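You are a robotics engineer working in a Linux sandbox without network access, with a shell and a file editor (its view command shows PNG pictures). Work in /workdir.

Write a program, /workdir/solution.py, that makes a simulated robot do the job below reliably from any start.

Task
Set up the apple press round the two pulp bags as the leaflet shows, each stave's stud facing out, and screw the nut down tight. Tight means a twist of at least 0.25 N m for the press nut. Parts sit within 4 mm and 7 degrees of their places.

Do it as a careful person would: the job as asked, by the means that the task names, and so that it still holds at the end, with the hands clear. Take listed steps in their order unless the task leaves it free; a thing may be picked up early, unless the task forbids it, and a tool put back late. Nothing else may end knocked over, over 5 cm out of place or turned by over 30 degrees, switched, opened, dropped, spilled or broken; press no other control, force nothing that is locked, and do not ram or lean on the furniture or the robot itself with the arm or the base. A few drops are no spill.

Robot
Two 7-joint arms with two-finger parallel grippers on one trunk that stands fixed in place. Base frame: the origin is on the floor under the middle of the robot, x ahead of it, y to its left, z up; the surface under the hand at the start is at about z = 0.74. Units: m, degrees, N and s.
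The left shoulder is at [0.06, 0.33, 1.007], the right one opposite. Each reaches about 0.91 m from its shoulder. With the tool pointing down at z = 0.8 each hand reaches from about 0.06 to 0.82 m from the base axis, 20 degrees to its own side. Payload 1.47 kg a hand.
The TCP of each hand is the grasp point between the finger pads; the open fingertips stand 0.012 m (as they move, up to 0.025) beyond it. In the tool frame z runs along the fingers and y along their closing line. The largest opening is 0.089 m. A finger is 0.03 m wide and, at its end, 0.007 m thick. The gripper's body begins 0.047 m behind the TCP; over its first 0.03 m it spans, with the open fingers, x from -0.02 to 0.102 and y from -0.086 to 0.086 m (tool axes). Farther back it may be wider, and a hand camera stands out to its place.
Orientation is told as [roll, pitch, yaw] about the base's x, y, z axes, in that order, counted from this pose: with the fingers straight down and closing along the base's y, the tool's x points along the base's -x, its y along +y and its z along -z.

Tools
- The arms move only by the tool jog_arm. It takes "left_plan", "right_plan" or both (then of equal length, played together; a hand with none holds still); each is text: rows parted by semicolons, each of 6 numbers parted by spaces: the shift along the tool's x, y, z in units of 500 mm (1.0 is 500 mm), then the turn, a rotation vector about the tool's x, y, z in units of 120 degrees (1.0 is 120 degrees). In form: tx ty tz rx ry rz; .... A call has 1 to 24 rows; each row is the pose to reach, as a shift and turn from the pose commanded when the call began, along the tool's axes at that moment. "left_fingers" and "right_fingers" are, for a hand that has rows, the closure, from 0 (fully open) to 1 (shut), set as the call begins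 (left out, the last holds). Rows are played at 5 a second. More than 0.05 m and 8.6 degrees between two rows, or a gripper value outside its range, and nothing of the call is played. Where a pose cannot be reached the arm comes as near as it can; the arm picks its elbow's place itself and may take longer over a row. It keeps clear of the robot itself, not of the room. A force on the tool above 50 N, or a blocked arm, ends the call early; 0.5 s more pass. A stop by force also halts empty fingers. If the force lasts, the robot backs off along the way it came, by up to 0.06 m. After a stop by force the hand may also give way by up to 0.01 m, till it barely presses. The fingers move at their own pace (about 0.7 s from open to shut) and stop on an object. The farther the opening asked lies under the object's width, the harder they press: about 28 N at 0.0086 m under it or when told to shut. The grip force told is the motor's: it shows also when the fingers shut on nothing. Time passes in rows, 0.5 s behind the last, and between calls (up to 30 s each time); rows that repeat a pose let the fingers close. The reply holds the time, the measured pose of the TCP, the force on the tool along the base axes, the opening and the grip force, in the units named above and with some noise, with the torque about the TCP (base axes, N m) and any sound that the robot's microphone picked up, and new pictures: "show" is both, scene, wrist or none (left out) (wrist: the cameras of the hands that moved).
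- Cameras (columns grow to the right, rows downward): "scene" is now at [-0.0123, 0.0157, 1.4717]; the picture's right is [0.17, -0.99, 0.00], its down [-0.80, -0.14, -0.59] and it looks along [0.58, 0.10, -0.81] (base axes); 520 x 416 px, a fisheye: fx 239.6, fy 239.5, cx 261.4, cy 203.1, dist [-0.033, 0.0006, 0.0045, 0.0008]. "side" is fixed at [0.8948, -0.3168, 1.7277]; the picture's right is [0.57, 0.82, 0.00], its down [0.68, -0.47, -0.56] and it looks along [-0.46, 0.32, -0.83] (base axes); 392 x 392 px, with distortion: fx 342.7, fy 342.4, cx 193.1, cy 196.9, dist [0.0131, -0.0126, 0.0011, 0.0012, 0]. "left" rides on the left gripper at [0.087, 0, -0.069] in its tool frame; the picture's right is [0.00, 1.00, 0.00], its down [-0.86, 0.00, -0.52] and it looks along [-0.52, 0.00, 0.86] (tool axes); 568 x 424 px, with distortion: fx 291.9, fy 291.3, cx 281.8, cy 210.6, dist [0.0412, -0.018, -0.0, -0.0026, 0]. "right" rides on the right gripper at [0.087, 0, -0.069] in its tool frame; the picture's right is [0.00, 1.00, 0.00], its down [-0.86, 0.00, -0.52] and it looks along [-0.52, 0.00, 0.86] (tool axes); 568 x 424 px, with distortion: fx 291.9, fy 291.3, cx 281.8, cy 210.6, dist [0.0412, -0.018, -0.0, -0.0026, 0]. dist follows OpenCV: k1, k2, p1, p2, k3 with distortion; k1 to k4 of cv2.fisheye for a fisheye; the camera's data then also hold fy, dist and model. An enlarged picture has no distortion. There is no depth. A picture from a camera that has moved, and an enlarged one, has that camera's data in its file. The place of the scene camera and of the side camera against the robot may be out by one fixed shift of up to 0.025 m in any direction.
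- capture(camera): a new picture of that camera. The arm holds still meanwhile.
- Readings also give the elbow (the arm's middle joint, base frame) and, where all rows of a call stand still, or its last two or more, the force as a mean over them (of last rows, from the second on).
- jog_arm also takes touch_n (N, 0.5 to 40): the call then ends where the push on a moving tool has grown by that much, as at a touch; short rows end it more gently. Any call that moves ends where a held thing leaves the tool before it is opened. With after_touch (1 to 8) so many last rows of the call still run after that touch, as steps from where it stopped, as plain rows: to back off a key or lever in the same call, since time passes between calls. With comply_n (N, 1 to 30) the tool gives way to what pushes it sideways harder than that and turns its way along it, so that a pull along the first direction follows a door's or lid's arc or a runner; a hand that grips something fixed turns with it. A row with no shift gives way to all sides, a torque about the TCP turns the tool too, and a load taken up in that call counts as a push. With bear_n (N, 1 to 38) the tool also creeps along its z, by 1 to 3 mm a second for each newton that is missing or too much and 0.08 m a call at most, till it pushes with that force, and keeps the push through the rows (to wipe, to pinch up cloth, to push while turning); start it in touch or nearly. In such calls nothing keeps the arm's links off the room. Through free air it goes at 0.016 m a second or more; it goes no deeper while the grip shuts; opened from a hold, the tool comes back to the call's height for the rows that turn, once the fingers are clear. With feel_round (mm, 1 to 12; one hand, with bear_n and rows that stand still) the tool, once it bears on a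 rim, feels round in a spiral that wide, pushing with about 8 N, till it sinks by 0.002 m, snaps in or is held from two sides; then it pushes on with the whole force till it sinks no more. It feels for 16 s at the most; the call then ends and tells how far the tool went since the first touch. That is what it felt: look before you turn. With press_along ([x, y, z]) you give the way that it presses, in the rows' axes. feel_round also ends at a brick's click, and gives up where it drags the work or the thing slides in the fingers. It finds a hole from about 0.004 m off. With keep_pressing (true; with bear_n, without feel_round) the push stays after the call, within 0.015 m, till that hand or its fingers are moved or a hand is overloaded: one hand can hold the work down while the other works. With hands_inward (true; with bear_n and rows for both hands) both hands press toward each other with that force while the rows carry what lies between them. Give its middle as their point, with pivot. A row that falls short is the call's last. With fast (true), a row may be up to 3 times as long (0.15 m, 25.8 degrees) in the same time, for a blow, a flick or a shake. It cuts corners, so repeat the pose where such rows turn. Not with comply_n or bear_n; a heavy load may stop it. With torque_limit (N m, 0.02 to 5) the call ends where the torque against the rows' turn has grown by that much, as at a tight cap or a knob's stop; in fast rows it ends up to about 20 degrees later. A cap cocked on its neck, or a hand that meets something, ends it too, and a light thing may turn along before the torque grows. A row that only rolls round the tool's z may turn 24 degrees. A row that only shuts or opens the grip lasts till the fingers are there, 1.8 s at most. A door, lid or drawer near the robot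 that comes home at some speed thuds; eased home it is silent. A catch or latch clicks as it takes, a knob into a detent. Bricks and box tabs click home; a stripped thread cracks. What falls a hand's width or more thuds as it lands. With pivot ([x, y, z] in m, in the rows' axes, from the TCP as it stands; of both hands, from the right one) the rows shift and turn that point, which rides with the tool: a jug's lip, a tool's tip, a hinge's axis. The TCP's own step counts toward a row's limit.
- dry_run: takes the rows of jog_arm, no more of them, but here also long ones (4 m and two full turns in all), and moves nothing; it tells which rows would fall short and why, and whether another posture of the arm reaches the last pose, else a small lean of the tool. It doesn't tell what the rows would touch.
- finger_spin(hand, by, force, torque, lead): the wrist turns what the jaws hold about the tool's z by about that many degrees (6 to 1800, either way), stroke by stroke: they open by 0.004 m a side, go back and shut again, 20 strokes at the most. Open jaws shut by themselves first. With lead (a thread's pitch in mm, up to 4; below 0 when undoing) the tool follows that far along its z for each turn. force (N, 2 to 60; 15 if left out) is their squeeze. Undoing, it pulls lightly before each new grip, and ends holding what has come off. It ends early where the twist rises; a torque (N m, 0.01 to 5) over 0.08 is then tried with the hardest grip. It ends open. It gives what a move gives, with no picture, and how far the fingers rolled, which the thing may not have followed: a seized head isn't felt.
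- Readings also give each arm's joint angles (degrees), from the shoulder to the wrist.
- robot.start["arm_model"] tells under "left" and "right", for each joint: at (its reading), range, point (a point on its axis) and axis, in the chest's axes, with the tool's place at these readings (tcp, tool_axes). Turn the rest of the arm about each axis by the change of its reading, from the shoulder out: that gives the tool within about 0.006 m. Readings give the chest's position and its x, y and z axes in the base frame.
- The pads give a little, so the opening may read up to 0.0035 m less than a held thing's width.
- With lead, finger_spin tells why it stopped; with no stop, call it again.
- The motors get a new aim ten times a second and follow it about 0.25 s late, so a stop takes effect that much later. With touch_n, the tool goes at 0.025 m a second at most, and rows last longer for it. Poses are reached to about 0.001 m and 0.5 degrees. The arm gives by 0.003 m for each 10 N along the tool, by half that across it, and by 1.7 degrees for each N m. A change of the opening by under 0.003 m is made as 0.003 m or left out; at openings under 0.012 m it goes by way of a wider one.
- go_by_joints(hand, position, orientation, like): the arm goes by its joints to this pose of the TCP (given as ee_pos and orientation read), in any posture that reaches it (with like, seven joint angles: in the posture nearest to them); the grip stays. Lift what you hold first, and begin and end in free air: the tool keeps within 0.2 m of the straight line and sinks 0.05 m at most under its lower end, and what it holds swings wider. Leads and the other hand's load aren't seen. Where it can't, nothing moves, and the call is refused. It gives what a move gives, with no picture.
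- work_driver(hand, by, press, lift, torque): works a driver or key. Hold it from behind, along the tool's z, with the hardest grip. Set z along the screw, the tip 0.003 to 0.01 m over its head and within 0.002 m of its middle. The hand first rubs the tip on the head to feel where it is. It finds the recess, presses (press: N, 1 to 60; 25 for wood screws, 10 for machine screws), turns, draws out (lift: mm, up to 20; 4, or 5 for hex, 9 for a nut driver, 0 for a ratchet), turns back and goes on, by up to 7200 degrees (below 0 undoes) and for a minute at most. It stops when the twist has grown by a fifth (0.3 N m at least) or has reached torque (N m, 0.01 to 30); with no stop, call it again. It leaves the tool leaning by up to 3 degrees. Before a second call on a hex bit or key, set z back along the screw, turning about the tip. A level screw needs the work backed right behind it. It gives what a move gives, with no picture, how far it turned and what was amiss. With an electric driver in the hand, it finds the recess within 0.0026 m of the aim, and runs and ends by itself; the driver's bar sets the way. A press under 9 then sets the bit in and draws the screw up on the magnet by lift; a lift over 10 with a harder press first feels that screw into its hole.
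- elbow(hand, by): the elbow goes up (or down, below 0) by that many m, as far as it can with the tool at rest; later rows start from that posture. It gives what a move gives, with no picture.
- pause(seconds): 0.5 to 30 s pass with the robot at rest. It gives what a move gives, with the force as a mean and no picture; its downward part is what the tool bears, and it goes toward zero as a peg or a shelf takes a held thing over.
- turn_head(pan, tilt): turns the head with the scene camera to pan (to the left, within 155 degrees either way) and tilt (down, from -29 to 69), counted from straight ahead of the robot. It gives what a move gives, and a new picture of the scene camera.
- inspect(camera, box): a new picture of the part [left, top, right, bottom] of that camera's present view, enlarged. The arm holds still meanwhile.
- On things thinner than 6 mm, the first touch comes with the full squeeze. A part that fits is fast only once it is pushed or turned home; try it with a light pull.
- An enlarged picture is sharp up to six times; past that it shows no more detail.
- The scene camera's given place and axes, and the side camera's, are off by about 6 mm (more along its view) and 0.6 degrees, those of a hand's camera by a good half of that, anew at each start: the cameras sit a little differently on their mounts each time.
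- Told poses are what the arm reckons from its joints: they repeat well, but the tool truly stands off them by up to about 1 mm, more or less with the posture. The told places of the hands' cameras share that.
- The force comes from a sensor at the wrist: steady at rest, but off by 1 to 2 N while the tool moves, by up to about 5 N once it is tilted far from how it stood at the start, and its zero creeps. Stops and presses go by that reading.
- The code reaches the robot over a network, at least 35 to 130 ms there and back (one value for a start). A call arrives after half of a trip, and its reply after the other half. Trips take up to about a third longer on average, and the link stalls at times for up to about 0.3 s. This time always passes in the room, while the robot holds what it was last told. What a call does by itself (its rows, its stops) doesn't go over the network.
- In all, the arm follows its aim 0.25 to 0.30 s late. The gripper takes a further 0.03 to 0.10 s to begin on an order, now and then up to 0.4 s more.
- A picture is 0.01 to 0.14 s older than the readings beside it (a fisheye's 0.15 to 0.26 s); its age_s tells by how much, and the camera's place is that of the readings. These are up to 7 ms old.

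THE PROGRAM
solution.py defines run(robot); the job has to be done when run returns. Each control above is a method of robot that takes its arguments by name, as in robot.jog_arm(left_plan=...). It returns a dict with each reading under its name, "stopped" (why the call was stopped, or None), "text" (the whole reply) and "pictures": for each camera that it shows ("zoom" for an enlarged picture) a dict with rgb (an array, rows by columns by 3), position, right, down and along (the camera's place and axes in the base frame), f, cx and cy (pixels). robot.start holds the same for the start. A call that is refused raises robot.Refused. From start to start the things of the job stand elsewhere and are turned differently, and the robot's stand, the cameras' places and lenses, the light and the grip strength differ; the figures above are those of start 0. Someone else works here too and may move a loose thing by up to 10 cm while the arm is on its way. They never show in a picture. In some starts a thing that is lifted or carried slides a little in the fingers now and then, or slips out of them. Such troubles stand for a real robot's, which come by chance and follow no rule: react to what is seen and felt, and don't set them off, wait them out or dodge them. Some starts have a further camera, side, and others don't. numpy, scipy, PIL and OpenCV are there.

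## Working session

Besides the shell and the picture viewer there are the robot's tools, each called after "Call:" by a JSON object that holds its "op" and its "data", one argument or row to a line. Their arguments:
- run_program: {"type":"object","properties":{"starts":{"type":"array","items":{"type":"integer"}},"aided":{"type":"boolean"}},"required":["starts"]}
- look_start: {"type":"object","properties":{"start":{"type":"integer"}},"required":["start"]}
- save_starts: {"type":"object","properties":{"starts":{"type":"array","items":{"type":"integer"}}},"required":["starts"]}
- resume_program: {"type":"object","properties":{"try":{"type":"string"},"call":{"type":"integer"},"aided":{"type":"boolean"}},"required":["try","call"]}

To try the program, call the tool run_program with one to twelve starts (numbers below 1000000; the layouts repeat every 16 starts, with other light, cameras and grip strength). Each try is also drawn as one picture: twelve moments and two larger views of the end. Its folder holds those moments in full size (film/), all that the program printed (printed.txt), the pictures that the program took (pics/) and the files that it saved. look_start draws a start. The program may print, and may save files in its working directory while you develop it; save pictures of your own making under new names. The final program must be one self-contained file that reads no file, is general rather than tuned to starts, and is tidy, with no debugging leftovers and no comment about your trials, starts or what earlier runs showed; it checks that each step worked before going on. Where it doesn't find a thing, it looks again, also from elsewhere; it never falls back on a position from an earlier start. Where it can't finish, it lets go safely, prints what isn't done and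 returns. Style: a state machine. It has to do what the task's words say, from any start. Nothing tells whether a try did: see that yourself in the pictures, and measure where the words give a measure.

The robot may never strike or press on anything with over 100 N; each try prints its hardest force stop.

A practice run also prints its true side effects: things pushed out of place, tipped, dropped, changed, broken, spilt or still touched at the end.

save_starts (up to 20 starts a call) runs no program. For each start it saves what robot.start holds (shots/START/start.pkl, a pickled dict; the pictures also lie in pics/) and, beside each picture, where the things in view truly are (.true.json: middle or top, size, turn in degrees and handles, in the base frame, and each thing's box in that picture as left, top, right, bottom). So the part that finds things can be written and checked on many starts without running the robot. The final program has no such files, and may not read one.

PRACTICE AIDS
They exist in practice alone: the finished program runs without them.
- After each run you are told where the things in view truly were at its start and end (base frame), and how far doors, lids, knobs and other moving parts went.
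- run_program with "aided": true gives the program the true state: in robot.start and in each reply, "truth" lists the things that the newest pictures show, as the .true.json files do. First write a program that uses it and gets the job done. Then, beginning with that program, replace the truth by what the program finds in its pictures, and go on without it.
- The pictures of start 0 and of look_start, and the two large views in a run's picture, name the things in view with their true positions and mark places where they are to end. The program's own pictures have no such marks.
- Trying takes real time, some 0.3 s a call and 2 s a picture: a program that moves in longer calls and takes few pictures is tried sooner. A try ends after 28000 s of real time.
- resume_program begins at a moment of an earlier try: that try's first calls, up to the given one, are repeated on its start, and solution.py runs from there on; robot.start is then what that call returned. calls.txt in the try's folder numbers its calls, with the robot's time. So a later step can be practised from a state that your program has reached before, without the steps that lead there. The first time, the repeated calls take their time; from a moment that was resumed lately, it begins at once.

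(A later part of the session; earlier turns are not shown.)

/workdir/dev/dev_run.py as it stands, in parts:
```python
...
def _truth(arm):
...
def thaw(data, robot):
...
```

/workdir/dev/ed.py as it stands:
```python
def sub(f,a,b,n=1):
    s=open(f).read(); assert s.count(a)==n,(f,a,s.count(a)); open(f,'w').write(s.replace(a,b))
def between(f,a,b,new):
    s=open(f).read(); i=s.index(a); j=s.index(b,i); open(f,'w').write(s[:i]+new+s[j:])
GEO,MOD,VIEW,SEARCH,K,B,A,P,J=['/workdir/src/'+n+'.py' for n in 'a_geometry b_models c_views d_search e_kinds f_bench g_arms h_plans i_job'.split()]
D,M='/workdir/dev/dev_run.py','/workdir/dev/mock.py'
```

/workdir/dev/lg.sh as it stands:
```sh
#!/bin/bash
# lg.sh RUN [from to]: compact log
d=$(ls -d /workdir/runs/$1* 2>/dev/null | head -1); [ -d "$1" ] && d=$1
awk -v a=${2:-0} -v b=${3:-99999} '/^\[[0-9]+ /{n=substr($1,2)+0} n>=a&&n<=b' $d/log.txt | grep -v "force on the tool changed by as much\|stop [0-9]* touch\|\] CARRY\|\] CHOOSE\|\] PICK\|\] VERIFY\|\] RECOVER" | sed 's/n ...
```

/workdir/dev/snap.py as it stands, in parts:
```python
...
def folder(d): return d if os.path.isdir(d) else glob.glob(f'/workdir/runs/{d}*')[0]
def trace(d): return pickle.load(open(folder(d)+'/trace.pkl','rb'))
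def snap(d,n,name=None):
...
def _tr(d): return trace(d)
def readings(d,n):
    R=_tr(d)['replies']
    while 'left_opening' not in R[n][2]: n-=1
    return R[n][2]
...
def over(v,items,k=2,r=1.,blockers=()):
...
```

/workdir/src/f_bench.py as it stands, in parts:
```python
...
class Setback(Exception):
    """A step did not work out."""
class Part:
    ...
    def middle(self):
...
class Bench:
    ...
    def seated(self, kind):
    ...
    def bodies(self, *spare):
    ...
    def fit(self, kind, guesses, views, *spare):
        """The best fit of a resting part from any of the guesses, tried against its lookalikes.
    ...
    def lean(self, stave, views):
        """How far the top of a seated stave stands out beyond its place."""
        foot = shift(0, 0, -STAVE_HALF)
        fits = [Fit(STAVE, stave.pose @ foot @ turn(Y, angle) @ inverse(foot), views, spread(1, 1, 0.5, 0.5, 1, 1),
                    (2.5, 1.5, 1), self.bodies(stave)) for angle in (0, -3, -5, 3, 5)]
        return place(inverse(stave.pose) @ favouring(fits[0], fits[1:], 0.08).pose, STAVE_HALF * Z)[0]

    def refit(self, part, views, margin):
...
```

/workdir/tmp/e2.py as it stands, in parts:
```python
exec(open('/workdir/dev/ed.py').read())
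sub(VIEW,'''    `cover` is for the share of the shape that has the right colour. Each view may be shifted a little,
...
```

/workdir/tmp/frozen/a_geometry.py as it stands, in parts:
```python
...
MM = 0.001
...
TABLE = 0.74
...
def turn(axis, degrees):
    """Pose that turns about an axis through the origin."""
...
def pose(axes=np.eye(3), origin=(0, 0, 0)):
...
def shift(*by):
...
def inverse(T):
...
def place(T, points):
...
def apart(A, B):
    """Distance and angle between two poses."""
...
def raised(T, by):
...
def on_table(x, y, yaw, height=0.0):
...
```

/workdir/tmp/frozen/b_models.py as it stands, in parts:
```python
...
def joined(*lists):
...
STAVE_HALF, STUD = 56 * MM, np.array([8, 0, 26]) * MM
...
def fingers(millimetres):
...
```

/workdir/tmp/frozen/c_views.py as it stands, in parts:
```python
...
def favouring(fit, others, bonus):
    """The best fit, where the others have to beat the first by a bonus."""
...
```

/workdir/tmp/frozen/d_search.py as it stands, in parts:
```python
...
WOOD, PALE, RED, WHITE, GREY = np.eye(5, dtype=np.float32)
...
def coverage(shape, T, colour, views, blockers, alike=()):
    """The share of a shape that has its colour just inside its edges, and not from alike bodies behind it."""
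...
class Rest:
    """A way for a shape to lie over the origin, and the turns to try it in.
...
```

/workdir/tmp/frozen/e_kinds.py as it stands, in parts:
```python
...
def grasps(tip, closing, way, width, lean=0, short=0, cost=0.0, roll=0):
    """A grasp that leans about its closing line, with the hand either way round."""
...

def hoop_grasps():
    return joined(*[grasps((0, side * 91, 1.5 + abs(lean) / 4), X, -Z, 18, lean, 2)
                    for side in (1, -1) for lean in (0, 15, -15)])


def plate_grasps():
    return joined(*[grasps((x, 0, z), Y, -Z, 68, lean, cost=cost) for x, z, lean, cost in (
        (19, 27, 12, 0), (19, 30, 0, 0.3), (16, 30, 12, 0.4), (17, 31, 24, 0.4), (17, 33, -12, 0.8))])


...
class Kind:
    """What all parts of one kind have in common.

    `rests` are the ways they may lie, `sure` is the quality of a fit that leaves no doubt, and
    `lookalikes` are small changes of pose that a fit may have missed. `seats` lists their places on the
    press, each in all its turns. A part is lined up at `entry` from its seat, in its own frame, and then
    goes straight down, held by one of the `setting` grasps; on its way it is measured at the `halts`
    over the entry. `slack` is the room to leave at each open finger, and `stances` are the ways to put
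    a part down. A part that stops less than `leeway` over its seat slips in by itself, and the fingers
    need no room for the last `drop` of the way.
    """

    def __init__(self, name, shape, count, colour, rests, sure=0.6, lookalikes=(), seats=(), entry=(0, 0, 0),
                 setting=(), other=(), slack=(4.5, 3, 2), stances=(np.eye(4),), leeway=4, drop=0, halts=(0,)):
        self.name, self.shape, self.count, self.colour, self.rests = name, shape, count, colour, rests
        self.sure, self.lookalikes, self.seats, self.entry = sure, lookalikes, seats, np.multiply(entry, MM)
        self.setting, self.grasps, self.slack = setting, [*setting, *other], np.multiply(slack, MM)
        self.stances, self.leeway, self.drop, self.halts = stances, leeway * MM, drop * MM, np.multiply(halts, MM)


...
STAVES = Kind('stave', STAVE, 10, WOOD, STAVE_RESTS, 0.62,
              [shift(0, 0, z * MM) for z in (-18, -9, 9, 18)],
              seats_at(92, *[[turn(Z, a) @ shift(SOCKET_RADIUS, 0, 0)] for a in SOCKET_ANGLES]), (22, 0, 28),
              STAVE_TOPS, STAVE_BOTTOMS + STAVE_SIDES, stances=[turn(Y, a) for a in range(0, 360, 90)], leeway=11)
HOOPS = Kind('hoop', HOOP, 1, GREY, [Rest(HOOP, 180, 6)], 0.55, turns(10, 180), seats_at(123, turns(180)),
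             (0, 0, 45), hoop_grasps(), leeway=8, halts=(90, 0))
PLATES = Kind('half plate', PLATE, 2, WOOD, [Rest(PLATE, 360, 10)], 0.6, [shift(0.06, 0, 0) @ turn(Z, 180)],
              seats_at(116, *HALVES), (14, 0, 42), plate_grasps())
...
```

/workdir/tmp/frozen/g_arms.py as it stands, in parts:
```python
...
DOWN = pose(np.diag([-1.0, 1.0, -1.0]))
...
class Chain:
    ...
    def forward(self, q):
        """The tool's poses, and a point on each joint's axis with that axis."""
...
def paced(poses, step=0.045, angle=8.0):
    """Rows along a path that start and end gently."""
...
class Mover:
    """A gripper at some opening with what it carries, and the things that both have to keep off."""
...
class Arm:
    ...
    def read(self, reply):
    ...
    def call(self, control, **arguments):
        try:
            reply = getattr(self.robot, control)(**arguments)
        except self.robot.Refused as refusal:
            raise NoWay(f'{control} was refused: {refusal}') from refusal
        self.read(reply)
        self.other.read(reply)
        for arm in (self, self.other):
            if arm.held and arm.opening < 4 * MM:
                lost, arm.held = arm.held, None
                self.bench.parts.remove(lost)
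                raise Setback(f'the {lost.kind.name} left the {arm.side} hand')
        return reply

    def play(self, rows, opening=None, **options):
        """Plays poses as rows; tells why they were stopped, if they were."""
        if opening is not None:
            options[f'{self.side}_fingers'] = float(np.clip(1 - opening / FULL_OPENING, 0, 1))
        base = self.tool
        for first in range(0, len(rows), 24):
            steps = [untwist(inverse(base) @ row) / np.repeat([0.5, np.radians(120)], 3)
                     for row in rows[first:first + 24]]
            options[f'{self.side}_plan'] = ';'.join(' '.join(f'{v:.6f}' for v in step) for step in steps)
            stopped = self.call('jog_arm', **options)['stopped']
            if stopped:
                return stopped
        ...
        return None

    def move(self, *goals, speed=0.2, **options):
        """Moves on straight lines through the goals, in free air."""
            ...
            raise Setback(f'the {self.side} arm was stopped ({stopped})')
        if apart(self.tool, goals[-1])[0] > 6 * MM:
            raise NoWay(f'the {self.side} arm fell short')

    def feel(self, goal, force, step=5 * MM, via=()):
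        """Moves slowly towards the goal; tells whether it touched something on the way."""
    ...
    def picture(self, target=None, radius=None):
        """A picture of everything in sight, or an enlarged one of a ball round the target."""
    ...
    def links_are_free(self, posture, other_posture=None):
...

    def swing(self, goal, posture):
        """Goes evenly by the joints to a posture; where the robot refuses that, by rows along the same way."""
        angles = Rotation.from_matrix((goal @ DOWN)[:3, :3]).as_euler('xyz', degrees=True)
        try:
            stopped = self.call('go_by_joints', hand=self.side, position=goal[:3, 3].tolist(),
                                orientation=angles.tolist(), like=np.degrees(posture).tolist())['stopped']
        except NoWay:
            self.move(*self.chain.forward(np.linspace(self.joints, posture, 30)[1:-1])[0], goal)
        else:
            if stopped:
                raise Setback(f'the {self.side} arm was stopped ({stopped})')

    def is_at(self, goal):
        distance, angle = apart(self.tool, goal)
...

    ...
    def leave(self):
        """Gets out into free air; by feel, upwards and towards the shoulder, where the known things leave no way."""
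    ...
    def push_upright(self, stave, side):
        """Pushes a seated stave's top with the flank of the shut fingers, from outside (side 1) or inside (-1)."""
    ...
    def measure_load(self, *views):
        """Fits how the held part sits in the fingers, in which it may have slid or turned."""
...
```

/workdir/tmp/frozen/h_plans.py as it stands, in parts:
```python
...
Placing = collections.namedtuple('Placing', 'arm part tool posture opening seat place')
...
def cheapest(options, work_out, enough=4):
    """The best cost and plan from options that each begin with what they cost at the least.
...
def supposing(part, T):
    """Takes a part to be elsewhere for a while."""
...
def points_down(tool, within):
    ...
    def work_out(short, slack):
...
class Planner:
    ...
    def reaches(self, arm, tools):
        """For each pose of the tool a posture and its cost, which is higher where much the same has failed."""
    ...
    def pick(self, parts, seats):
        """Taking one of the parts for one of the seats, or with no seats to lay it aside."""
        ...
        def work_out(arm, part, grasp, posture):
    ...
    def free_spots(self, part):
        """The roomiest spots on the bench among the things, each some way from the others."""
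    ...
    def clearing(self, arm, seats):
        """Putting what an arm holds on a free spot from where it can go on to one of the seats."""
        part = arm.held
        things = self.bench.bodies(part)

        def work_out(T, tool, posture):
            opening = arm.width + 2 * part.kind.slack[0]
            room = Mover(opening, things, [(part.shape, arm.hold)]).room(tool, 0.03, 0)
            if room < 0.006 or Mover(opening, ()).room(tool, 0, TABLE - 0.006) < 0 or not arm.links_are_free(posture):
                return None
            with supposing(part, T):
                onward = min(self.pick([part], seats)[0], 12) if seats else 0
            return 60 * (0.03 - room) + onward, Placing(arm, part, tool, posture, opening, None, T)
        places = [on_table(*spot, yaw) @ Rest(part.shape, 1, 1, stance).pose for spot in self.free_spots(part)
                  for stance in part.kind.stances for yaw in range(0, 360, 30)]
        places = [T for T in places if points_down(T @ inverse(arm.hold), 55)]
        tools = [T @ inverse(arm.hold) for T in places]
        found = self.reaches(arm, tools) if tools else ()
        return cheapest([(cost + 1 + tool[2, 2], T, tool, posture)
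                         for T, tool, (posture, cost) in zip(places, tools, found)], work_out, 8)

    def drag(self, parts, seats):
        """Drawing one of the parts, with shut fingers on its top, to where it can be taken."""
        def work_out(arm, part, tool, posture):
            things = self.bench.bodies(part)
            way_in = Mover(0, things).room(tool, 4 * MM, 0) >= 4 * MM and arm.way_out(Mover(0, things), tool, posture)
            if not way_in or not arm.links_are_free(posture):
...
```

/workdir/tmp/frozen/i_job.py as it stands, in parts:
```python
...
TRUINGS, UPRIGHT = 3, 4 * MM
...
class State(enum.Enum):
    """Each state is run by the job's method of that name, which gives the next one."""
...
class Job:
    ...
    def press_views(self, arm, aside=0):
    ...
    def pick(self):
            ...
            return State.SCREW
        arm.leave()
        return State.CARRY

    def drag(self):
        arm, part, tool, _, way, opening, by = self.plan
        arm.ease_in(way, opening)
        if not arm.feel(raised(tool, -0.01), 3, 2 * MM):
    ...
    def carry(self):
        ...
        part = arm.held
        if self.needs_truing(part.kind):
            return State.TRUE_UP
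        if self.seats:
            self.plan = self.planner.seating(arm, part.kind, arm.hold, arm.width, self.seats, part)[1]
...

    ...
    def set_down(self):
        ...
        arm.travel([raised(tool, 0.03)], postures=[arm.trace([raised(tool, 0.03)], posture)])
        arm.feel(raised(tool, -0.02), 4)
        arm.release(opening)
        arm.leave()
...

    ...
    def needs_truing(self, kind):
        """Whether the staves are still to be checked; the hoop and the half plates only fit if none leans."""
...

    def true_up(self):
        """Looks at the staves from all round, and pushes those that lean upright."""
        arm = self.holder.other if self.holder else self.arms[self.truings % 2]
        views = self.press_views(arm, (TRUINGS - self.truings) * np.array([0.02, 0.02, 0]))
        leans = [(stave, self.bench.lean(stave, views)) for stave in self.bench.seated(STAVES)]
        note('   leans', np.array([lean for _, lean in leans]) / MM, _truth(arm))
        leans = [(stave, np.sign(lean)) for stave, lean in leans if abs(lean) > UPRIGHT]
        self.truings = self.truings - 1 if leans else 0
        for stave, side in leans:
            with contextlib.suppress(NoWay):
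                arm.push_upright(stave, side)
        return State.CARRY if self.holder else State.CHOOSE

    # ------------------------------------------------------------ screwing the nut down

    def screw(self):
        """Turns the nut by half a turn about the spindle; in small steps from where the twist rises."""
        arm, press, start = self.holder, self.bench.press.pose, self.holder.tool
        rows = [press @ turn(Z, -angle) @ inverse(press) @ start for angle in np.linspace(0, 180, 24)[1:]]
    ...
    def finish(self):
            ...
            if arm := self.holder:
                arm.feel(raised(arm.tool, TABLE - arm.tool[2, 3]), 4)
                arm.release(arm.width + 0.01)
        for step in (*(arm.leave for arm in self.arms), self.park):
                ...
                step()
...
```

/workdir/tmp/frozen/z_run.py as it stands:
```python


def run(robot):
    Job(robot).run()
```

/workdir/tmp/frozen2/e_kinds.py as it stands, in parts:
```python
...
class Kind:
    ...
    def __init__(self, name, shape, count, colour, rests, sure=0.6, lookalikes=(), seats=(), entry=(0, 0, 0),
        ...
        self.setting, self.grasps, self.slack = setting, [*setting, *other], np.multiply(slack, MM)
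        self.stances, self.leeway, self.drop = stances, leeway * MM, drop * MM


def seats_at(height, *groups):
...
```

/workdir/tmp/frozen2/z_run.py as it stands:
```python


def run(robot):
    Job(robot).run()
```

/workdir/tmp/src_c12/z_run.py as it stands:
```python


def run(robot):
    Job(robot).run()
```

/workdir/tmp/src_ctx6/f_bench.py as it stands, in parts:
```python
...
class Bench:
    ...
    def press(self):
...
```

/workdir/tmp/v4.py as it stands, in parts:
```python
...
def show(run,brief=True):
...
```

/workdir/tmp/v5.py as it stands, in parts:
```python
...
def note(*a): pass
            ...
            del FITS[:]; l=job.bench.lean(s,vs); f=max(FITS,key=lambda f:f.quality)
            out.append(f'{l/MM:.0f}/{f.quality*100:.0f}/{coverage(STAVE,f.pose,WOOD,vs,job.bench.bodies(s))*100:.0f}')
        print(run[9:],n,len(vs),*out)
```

```bash
cd /workdir; cat > tmp/e.py <<'EOF'
exec(open('/workdir/dev/ed.py').read())
between(K,"def hoop_grasps():","def plate_grasps():",'''def hoop_grasps():
    """By an ear, as near to the ring as can be: the hoop's weight all but turns it in the fingers."""
    return joined(*[grasps((0, side * out, 1.5 + abs(lean) / 4), X, -Z, 18, lean, 2, abs(lean) / 15)
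                    for side in (1, -1) for lean, out in ((0, 89.3), (15, 91), (-15, 91))])


''')
between(A,"    def swing(self, goal, posture):","    def is_at(self",'''    def swing(self, goal, posture):
        """Goes evenly by the joints to a posture.

        It takes the same way by rows where the robot refuses that, and with the hoop, which a jolt would turn.
        """
        if not self.held or self.held.kind is not HOOPS:
            angles = Rotation.from_matrix((goal @ DOWN)[:3, :3]).as_euler('xyz', degrees=True)
            with contextlib.suppress(NoWay):
                return self.check_free(self.call('go_by_joints', hand=self.side, position=goal[:3, 3].tolist(),
                                                 orientation=angles.tolist(), like=np.degrees(posture).tolist())['stopped'])
        return self.move(*self.chain.forward(np.linspace(self.joints, posture, 30)[1:-1])[0], goal)

''')
between(A,"    def move(self, *goals","        if apart(self.tool, goals[-1])",'''    def check_free(self, stopped):
        if stopped:
            raise Setback(f'the {self.side} arm was stopped ({stopped})')

    def move(self, *goals, speed=0.2, **options):
        """Moves on straight lines through the goals, in free air."""
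        speed = min(speed, self.held.kind.speed) if self.held else speed
        self.check_free(self.play(paced([self.tool, *goals], speed / 5), **options))
''')
sub(A,"""        It takes the same way by rows where the robot refuses that, and with the hoop, which a jolt would turn.
        \"\"\"
        if not self.held or self.held.kind is not HOOPS:
""","""        It takes the same way by rows where the robot refuses that, and with a load that has to go slowly.
        \"\"\"
        if not self.held or self.held.kind.speed == np.inf:
""")
sub(K,"leeway=4, drop=0, halts=(0,)):","leeway=4, drop=0, halts=(0,),\n                 speed=np.inf):")
sub(K,"        self.stances, self.leeway, self.drop, self.halts = stances, leeway * MM, drop * MM, np.multiply(halts, MM)\n",
"        self.stances, self.leeway, self.drop = stances, leeway * MM, drop * MM\n        self.halts, self.speed = np.multiply(halts, MM), speed\n")
sub(K,"halts=(90, 0))","halts=(90, 0), speed=0.06)")
sub(K,"""    need no room for the last `drop` of the way.
""","""    need no room for the last `drop` of the way. It is carried at `speed` at the most.
""")
# truing only with free hands
sub(J,"""        if self.needs_truing(part.kind):
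            return State.TRUE_UP
        if self.seats:""","""        if self.seats and not self.needs_truing(part.kind):""")
between(J,"    def true_up(self):","    # ------------------------------------------------------------ screwing",'''    def true_up(self):
        """Looks at the staves from all round, and pushes those that lean upright."""
        arm = self.arms[self.truings % 2]
        views = self.press_views(arm, (TRUINGS - self.truings) * np.array([0.02, 0.02, 0]))
        leans = {stave: self.bench.lean(stave, views) for stave in self.bench.seated(STAVES)}
        note('   leans', np.array([np.nan if lean is None else lean for lean in leans.values()]) / MM, _truth(arm))
        for stave, lean in leans.items():
            if lean is None:
                stave.seat = None
                raise Setback('a stave has left its socket')
        leaning = [stave for stave, lean in leans.items() if abs(lean) > UPRIGHT]
        self.truings = self.truings - 1 if leaning else 0
        for stave in leaning:
            with contextlib.suppress(NoWay):
                arm.push_upright(stave, np.sign(leans[stave]))
        return State.CHOOSE

''')
sub(B,'''"""How far the top of a seated stave stands out beyond its place."""''','''"""How far the top of a seated stave stands out beyond its place; None if the views show it to be gone."""''')
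sub(B,"""        return place(inverse(stave.pose) @ favouring(fits[0], fits[1:], 0.08).pose, STAVE_HALF * Z)[0]
""","""        fit = favouring(fits[0], fits[1:], 0.08)
        if fit.count > 40 and fit.quality < 0.4:
            return None
        return place(inverse(stave.pose) @ fit.pose, STAVE_HALF * Z)[0]
""")
sub(J,"""        arm.leave()
        return State.CARRY

    def drag(self):""","""        arm.leave()
        if part.kind is HOOPS:
            arm.measure_load(arm.picture(part.middle, part.shape.radius + 0.04))
        return State.CARRY

    def drag(self):""")
EOF
python3 tmp/e.py; cat > tmp/x1.py <<'EOF'


STOP_AFTER = lambda job, name: name == 'choose' and len(job.bench.seated(PLATES)) == 1
EOF
python3 dev/build.py tmp/x1.py resume=034_start223:401:choose
```

```text
resume at (401, 'choose')
2563 lines
```

Call:
{"op": "resume_program", "data": {
  "try": "034_start223",
  "call": 401,
  "aided": true
}}

```text
start 223: the program ran to its end; ended at 1084 s after 75 calls; force stops 0; side effects: none; picture: runs/036_start223/film.png
truly, at the start (base frame, m): pulp bag middle [0.472, 0.213, 0.784], turned 85.0 degrees; half plate middle [0.508, 0.381, 0.761], turned 12.0 degrees; pulp bag middle [0.465, 0.132, 0.784], turned -95.0 degrees; half plate middle [0.456, -0.541, 0.761], turned -144.0 degrees; stave middle [0.367, 0.16, 0.749], turned -162.0 degrees; stave middle [0.631, 0.342, 0.746], turned -125.0 degrees; stave middle [0.413, 0.337, 0.746], turned 148.0 degrees; stave middle [0.34, 0.103, 0.745], turned 58.0 degrees; stave middle [0.715, -0.139, 0.746], turned -12.0 degrees; stave middle [0.425, -0.187, 0.746], turned 155.0 degrees; stave middle [0.54, -0.478, 0.746], turned -39.0 degrees; stave middle [0.544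, -0.4, 0.748], turned 106.0 degrees; stave middle [0.689, -0.413, 0.748], turned 16.0 degrees; stave middle [0.595, -0.368, 0.796], turned -20.0 degrees; press hoop middle [0.442, -0.328, 0.748], turned -24.0 degrees; bridge block middle [0.378, 0.005, 0.752], turned -95.0 degrees
truly, at the end (base frame, m): pulp bag middle [0.582, -0.021, 0.816], turned 90.0 degrees; half plate middle [0.508, 0.381, 0.761], turned 12.0 degrees; pulp bag middle [0.583, -0.081, 0.816], turned -89.0 degrees; half plate middle [0.585, -0.018, 0.877], turned 90.0 degrees; stave middle [-0.054, 0.219, 0.054], turned 76.0 degrees; stave middle [0.547, -0.104, 0.832], turned -36.0 degrees; stave middle [0.647, -0.03, 0.832], turned 108.0 degrees; stave middle [0.523, -0.029, 0.832], turned -108.0 degrees; stave middle [0.523, -0.07, 0.832], turned -72.0 degrees; stave middle [0.547, 0.003, 0.832], turned -144.0 degrees; stave middle [0.586, 0.015, 0.832], turned 180.0 degrees; stave middle [0.585, -0.116, 0.832], turned 0.0 degrees; stave middle [0.624, -0.103, 0.832], turned 36.0 degrees; stave middle [0.623, 0.003, 0.832], turned 144.0 degrees; press hoop middle [0.584, -0.05, 0.87], turned 89.0 degrees; bridge block middle [0.378, 0.005, 0.752], turned -95.0 degrees
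```

```bash
cd /workdir; W=200 dev/lg.sh 036_start223 | grep -v "settle" | head -n 60; python3 - <<'EOF'
exec(open('/workdir/tmp/v4.py').read().split("if __name__")[0])
show('036_start223')
EOF
python3 dev/pics.py 036_start223 401-412 k=0.6 cols=3; W=150 dev/lg.sh 034_start223 325 352
```

```text
[401 t=947,1] TRUE_UP 
 leans [0.21 0.23 0.11 0.96 0.88 0.46 0.95 0.58 0.1 -0.63] [442. -328. 748.] 0 00090000000 r 138.27
[410 t=966,3] LOOK Pick r hoop at [442 -328 749] tip [0 -89 27] z [0. 0. -1.] o0.027 way 2
 refit hoop True q 0.91 c 0.71 n 236.0 [-0.6 0.4 -0.7 0. 0. -0. ]
 ease [-0.1 0. 0.1 -0.1 0.1 0.1] [-0.3 0.6 0.1]
 grip 18.0 [0. 0.5 0.1] [-0.2 -0.5 0. ]
 load hoop q 0.836 n 78.0 [0. -0.3 0.6 0.2 0.2 -0. ]
[419 t=981,3] LINE_UP Placing r hoop at [442 -330 868] tip [586 37 888] z [-0. 0.01 -1. ] o0.028 seat 0
 load hoop q 0.776 n 78.0 [-0. 0.1 -0.6 -0.4 -0.1 -0.1]
 load hoop q 0.773 n 81.0 [0. 0.1 -0. 0. 0. -0. ]
 press press base q 0.821 n 288.0 [-0.4 0.3 -0. -0. 0. 0. ]
 press press base q 0.867 n 239.0 [0.1 0.7 0.2 -0. -0. 0.1]
 load hoop q 0.854 n 282.0 [0.2 -0.3 0.4 0.2 -0.2 0.4]
[429 t=1002,4] SEAT 
 feel False [-0.4 0.2 -0.2 0.1 0. 0.2] [-0.3 0.9 -2.4 0.14 -0.06 0.01]
 seated hoop True q 0.841 n 163.0 [0.9 0. -0.3 -0. -0. -0.7]
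[448 t=1030,4] TRUE_UP 
 leans [-0.2 0.57 0.38 0.98 0.42 0.69 0.34 0.82 0.62 -0.13] [584. -50. 870.] 0 00090000000 r 138.34
[459 t=1050,8] LOOK Pick r half plate at [456 -542 761] tip [19 0 49] z [0. 0. -1.] o0.077 way 2
 refit half plate True q 0.787 c 0.959 n 165.0 [0.7 0.3 -1.1 -0. 0.2 0.1]
 ease [0.6 -0.9 -0.1 -0.1 -0.2 0. ] [0.3 0.8 0. ]
 grip 68.0 [0.3 0.9 0.2] [-0.4 -0.6 0.1]
[467 t=1067,8] LINE_UP Placing r half plate at [455 -542 880] tip [585 -32 904] z [0. 0. -1.] o0.078 seat 0
 load half plate q 0.723 n 186.0 [-0.5 0.4 -1. -0.1 -0.7 0.1]
 press press base q 0.871 n 227.0 [0.3 -0.1 -0. -0. 0. 0. ]
[471 t=1075,8] SEAT 
 feel True [0.8 -0.1 -4. -0.1 0.1 0.1] [0.2 1. 0.6 -0.11 -0.02 0.02]
 seated half plate True q 0.818 n 150.0 [0.2 0. -0.2 0.1 1.4 -0.1]
END 476 1083.5 8.525
036_start223 417:pick:jog 1° x-88 o18.0 F21 M0.27
 ease [-0.2 0.6 0.2 0.1 -0.1 0.4] [0.3 0. -0.1]
 grip 30.1 [0.1 0.1 0.3] [0.1 1.4 -0.3]
[329 t=787,254] HAND_OVER HandOver l stave at [322 146 863] tip [498 143 965] z [-0.54 0.06 -0.84]
 load stave q 0.914 n 107.0 [1.3 0.1 -0.3 0.4 0.5 0. ]
 stud True flip 180 [0.77 -0.02 0.1 nan]
[333 t=798,259] HAND_OVER HandOver l stave at [483 141 946] tip [495 135 968] z [-0.54 0.06 -0.84]
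 load stave q 0.898 n 106.0 [0.1 0.3 2.2 0.6 -0.3 -0.2]
 stud True flip 0 [0.77 -0.01 nan 0.06]
 ease [-0.4 0.2 0. -0.1 -0.3 0.1] [0. 2. 0.2]
 grip 10.1 [0.2 1.7 0.4] [0.7 0.1 -0.5]
[343 t=822,259] LINE_UP Placing r stave at [483 138 947] tip [643 -74 893] z [0.11 0.35 -0.93] o0.02 seat 9
 REFUSED go_by_joints it found no way there; nothing moved
 load stave q 0.869 n 86.0 [0.1 0.8 -0.7 -0.4 -0.1 0. ]
 press press base q 0.911 n 166.0 [0. -1.6 -0.1 -0. 0. -0. ]
[348 t=835,259] SEAT 
 feel True [-2.1 -0.1 -5.3 0.1 -0.1 -0.1] [-0.3 1.2 0.8 -0.15 0.04 -0.01]
 seated stave True q 0.856 n 108.0 [0.3 -0.4 0.8 -0.4 0. -0.1]
```

View /workdir/tmp/a.png

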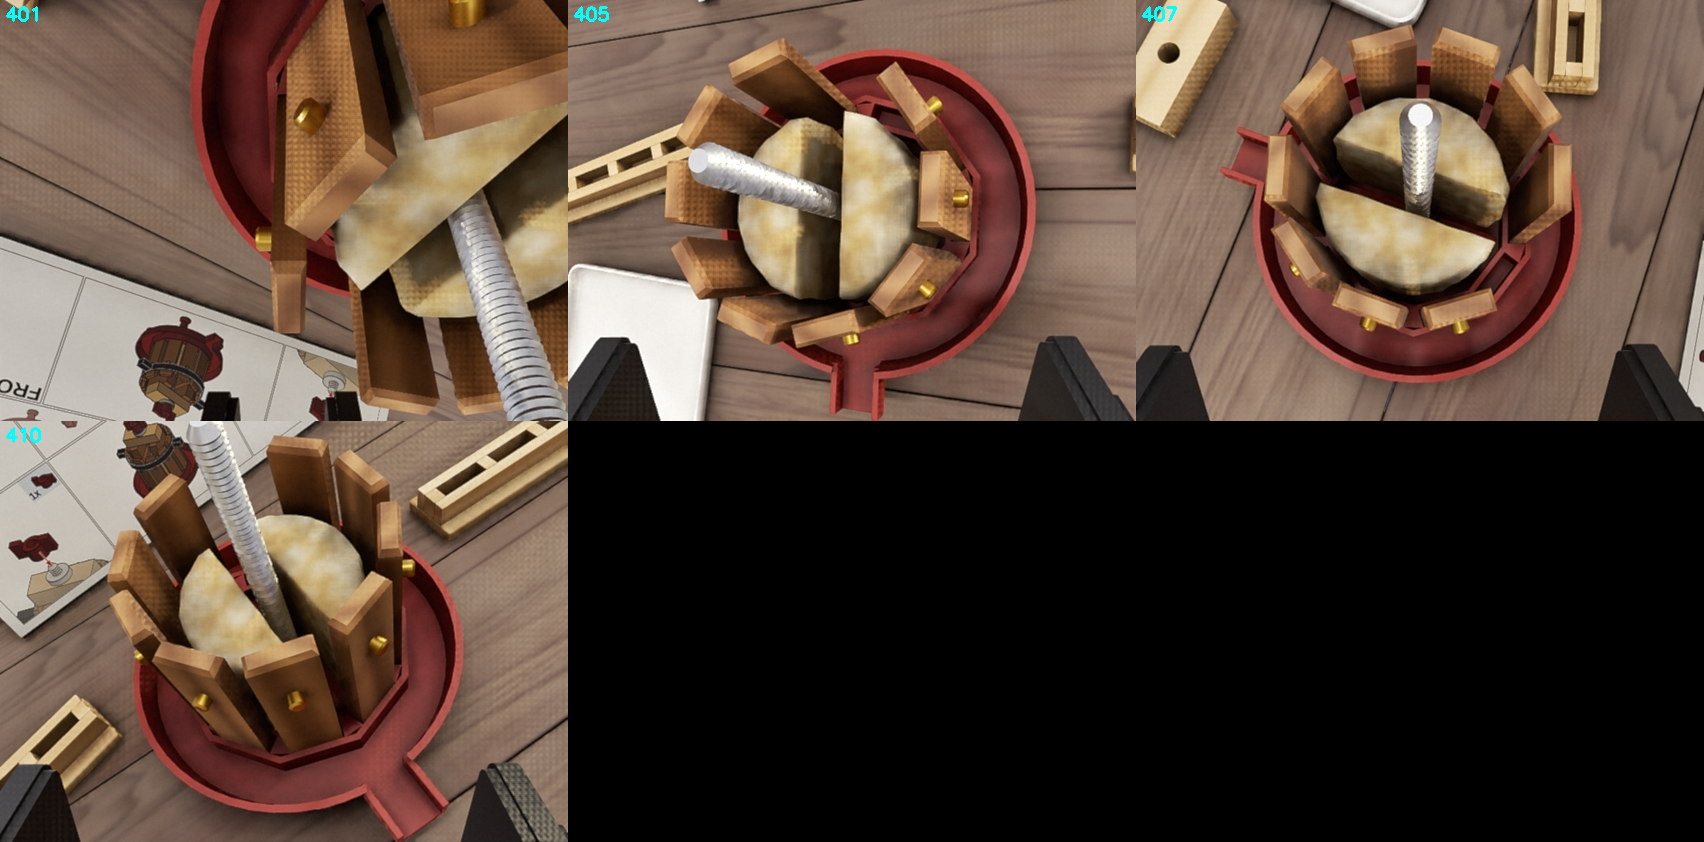

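```bash
cd /workdir; sed -i "s|{l/MM:.0f}|{(l or 0)/MM:.0f}|" tmp/v5.py; python3 tmp/v5.py 036_start223
```

```text
223 401 3 0/90/94 1/85/95 1/75/95 1/83/88 1/78/91 0/82/93 0/84/93 0/82/93 0/83/99 -1/44/8
223 448 3 1/90/95 1/83/93 1/70/95 0/81/87 0/81/89 -0/82/89 1/82/77 1/81/88 0/78/95 -0/55/11
```

```bash
cd /workdir; cat > tmp/e.py <<'EOF'
exec(open('/workdir/dev/ed.py').read())
sub(B,"        if fit.count > 40 and fit.quality < 0.4:\n","        if fit.count > 40 and coverage(STAVE, fit.pose, WOOD, views, self.bodies(stave)) < 0.4:\n")
between(P,"        def work_out(T, tool, posture):\n            opening = arm.width","    def drag(self",'''        def work_out(T, tool, posture):
            opening = arm.width + 2 * part.kind.slack[0]
            room = Mover(opening, things, [(part.shape, arm.hold)]).room(tool, 0.03, 0)
            if room < 0.006 or Mover(opening, ()).room(tool, 0, TABLE - 0.01) < 0 or not arm.links_are_free(posture):
                return None
            with supposing(part, T):
                onward = min(self.pick([part], seats)[0], 12) if seats else 0
            return 60 * (0.03 - room) + onward, Placing(arm, part, tool, posture, opening, None, T)

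        def best(stances):
            places = [on_table(*spot, yaw) @ Rest(part.shape, 1, 1, stance).pose
                      for spot in self.free_spots(part) for stance in stances for yaw in range(0, 360, 30)]
            places = [T for T in places if points_down(T @ inverse(arm.hold), 55)]
            tools = [T @ inverse(arm.hold) for T in places]
            found = self.reaches(arm, tools) if tools else ()
            return cheapest([(cost + 1 + tool[2, 2], T, tool, posture)
                             for T, tool, (posture, cost) in zip(places, tools, found)], work_out, 8)
        flat = best(part.kind.stances)
        return flat if flat[1] else best([pose((DOWN @ arm.hold)[:3, :3])])

''')
sub(P,'''"""Putting what an arm holds on a free spot from where it can go on to one of the seats."""''',
'''"""Putting what an arm holds on a free spot from where it can go on to one of the seats.

        What can't be laid flat is put down as it hangs in the fingers.
        """''')
sub(J,"        arm.feel(raised(tool, -0.02), 4)\n","        arm.feel(raised(tool, TABLE - tool[2, 3]), 5)\n")
sub(J,"""                arm.feel(raised(arm.tool, TABLE - arm.tool[2, 3]), 4)
""","""                over = shift(*self.planner.free_spots(arm.held)[0] - arm.held.middle[:2], 0) @ arm.tool
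                arm.feel(raised(over, TABLE - over[2, 3]), 5, via=[over])
""")
EOF
python3 tmp/e.py; cat dev/stress.py
```

```text
"""stress.py RUN...: moves the next part about (<=10 cm, or anywhere with 'all') and sees whether a plan is found"""
exec(open('/workdir/dev/snap.py').read()); exec(open('/workdir/dev/top.py').read())
rng=np.random.default_rng(int(os.environ.get('SEED',0))); N=int(os.environ.get('N',12))
for run in sys.argv[1:]:
    done=set()
    for n,name,data in _tr(run)['snaps']:
        if name!='choose': continue
        job=thaw(data,None); steps=job.open_steps()
        if not steps: continue
        kind,seats=steps[0]; key=(kind.name,len(seats),seats[0]>4)
        if key in done or (kind is STAVES and (len(seats)>1 or seats[0]<5)) or len(job.bench.loose(kind))!=1: continue
        done.add(key); part=job.bench.loose(kind)[0]; T0=part.pose; out=collections.Counter(); t=time.time()
        for k in range(N):
            for _ in range(200):
                by=turn(Z,rng.uniform(0,360))[:3,0]*rng.uniform(.05,.1); m=place(T0,part.shape.middle)
                T=shift(by)@shift(m)@turn(Z,rng.uniform(-40,40))@shift(-m)@T0
                g=gap(part.shape,T,job.bench.bodies(part),.03)
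                if .003<g<(.029 if _<150 else 1): break
            else: continue
            part.pose=T; pl=job.planner.pick([part],seats); how='pick' if pl[0]<7 else 'aside' if pl[1] else None
            how=how or ('drag' if job.planner.drag([part],seats)[1] else 'neigh' if job.planner.pick(job.bench.neighbours([part]),[])[1] else 'NONE')
            out[how]+=1
            if how=='NONE':
                near=min((p for p in job.bench.parts if p is not part),key=lambda p:gap(*part.body,[p.body],.1))
                print('  NONE',run,n,kind.name,(part.middle*1000).round(),round(heading(T)),'gap',round(g*1000),near.kind.name,why(job,part),flush=True)
                pickle.dump((run,n,T),open(f'/workdir/tmp/stress/{run}_{n}_{k}.pkl','wb'))
        print(run,kind.name,dict(out),round(time.time()-t),flush=True)
```

```bash
cd /workdir; cat > dev/drops.py <<'EOF'
"""drops.py PREFIX...: where and when held things left the hand, and moves by the other person"""
exec(open('/workdir/dev/snap.py').read())
for f in sorted(joined(*[glob.glob(f'/workdir/runs/{p}*/trace.pkl') for p in sys.argv[1:]])):
    run=f.split('/')[-2]
    try: tr=_tr(run)
    except Exception: continue
    R=tr['replies']; S=tr['snaps']; L=open(f.replace('trace.pkl','log.txt')).read().splitlines()
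    for i,l in enumerate(L):
        if 'SETBACK' in l and ' left the ' in l:
            side=l.split()[-2]; n=int([x for x in L[i:] if x.startswith('[')][0].split()[0][1:])
            g=max(k for k in range(1,n) if k in R and side+'_opening' in R[k][2] and R[k][1].get(side+'_fingers')==1)
            st=[x for x in L[:i] if x.startswith('[')][-1].split()[3]
            p=lambda k:(np.array(readings(run,k)[side+'_ee_pos'])*1000).round().astype(int)
            job=thaw([s for s in S if s[0]<n][-1][2],None); c=job.bench.press.pose[:3,3]*1000
            print(run,l.split('SETBACK the ')[1].split(' left')[0],st,R[n][0],'call',n,'grip',g,'dt',round(readings(run,n)['t']-readings(run,g)['t'],1),'from',(p(g)-c).round(),'via',(p(n-1)-c).round(),'to',(p(n)-c).round(),(R[n][2].get('stopped') or '')[:30])
    _tr.cache_clear()
EOF
python3 dev/drops.py 02 03; grep -c "is not where it was" runs/03[34]*/log.txt | tr '\n' ' ' | sed 's/runs.//g; s/.log.txt//g; s/_start/:/g'
```

```text
033_start212 nut PICK jog_arm call 550 grip 549 dt 1.5 from [-198. -102.   29.] via [-198. -102.   29.] to [-199. -102.  113.] stopped in row 5 (left hand): 
033_start214 nut PICK jog_arm call 647 grip 646 dt 1.6 from [-212. -128.   28.] via [-212. -128.   28.] to [-212. -128.  124.] stopped in row 5 (right hand):
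034_start218 stave INSPECT go_by_joints call 340 grip 332 dt 19.5 from [ 106. -247.   33.] via [ -34. -124.  287.] to [-105. -214.  219.] stopped (right hand): the held
034_start226 washer LINE_UP go_by_joints call 474 grip 471 dt 5.3 from [-206.  -47.   26.] via [-101.  -42.  264.] to [ -2.   2. 262.] stopped (left hand): the held 
033:208:0 033:210:0 033:211:0 033:212:0 033:214:0 033:215:0 034:209:0 034:213:0 034:216:0 034:217:0 034:218:0 034:219:18 034:220:0 034:221:0 034:222:0 034:223:0 034:226:0 034:230:0 
```

```bash
cd /workdir; python3 dev/build.py; free -m | head -n 2
```

```text
2568 lines
               total        used        free      shared  buff/cache   available
Mem:            3984         349        3505          13         357        3635
```

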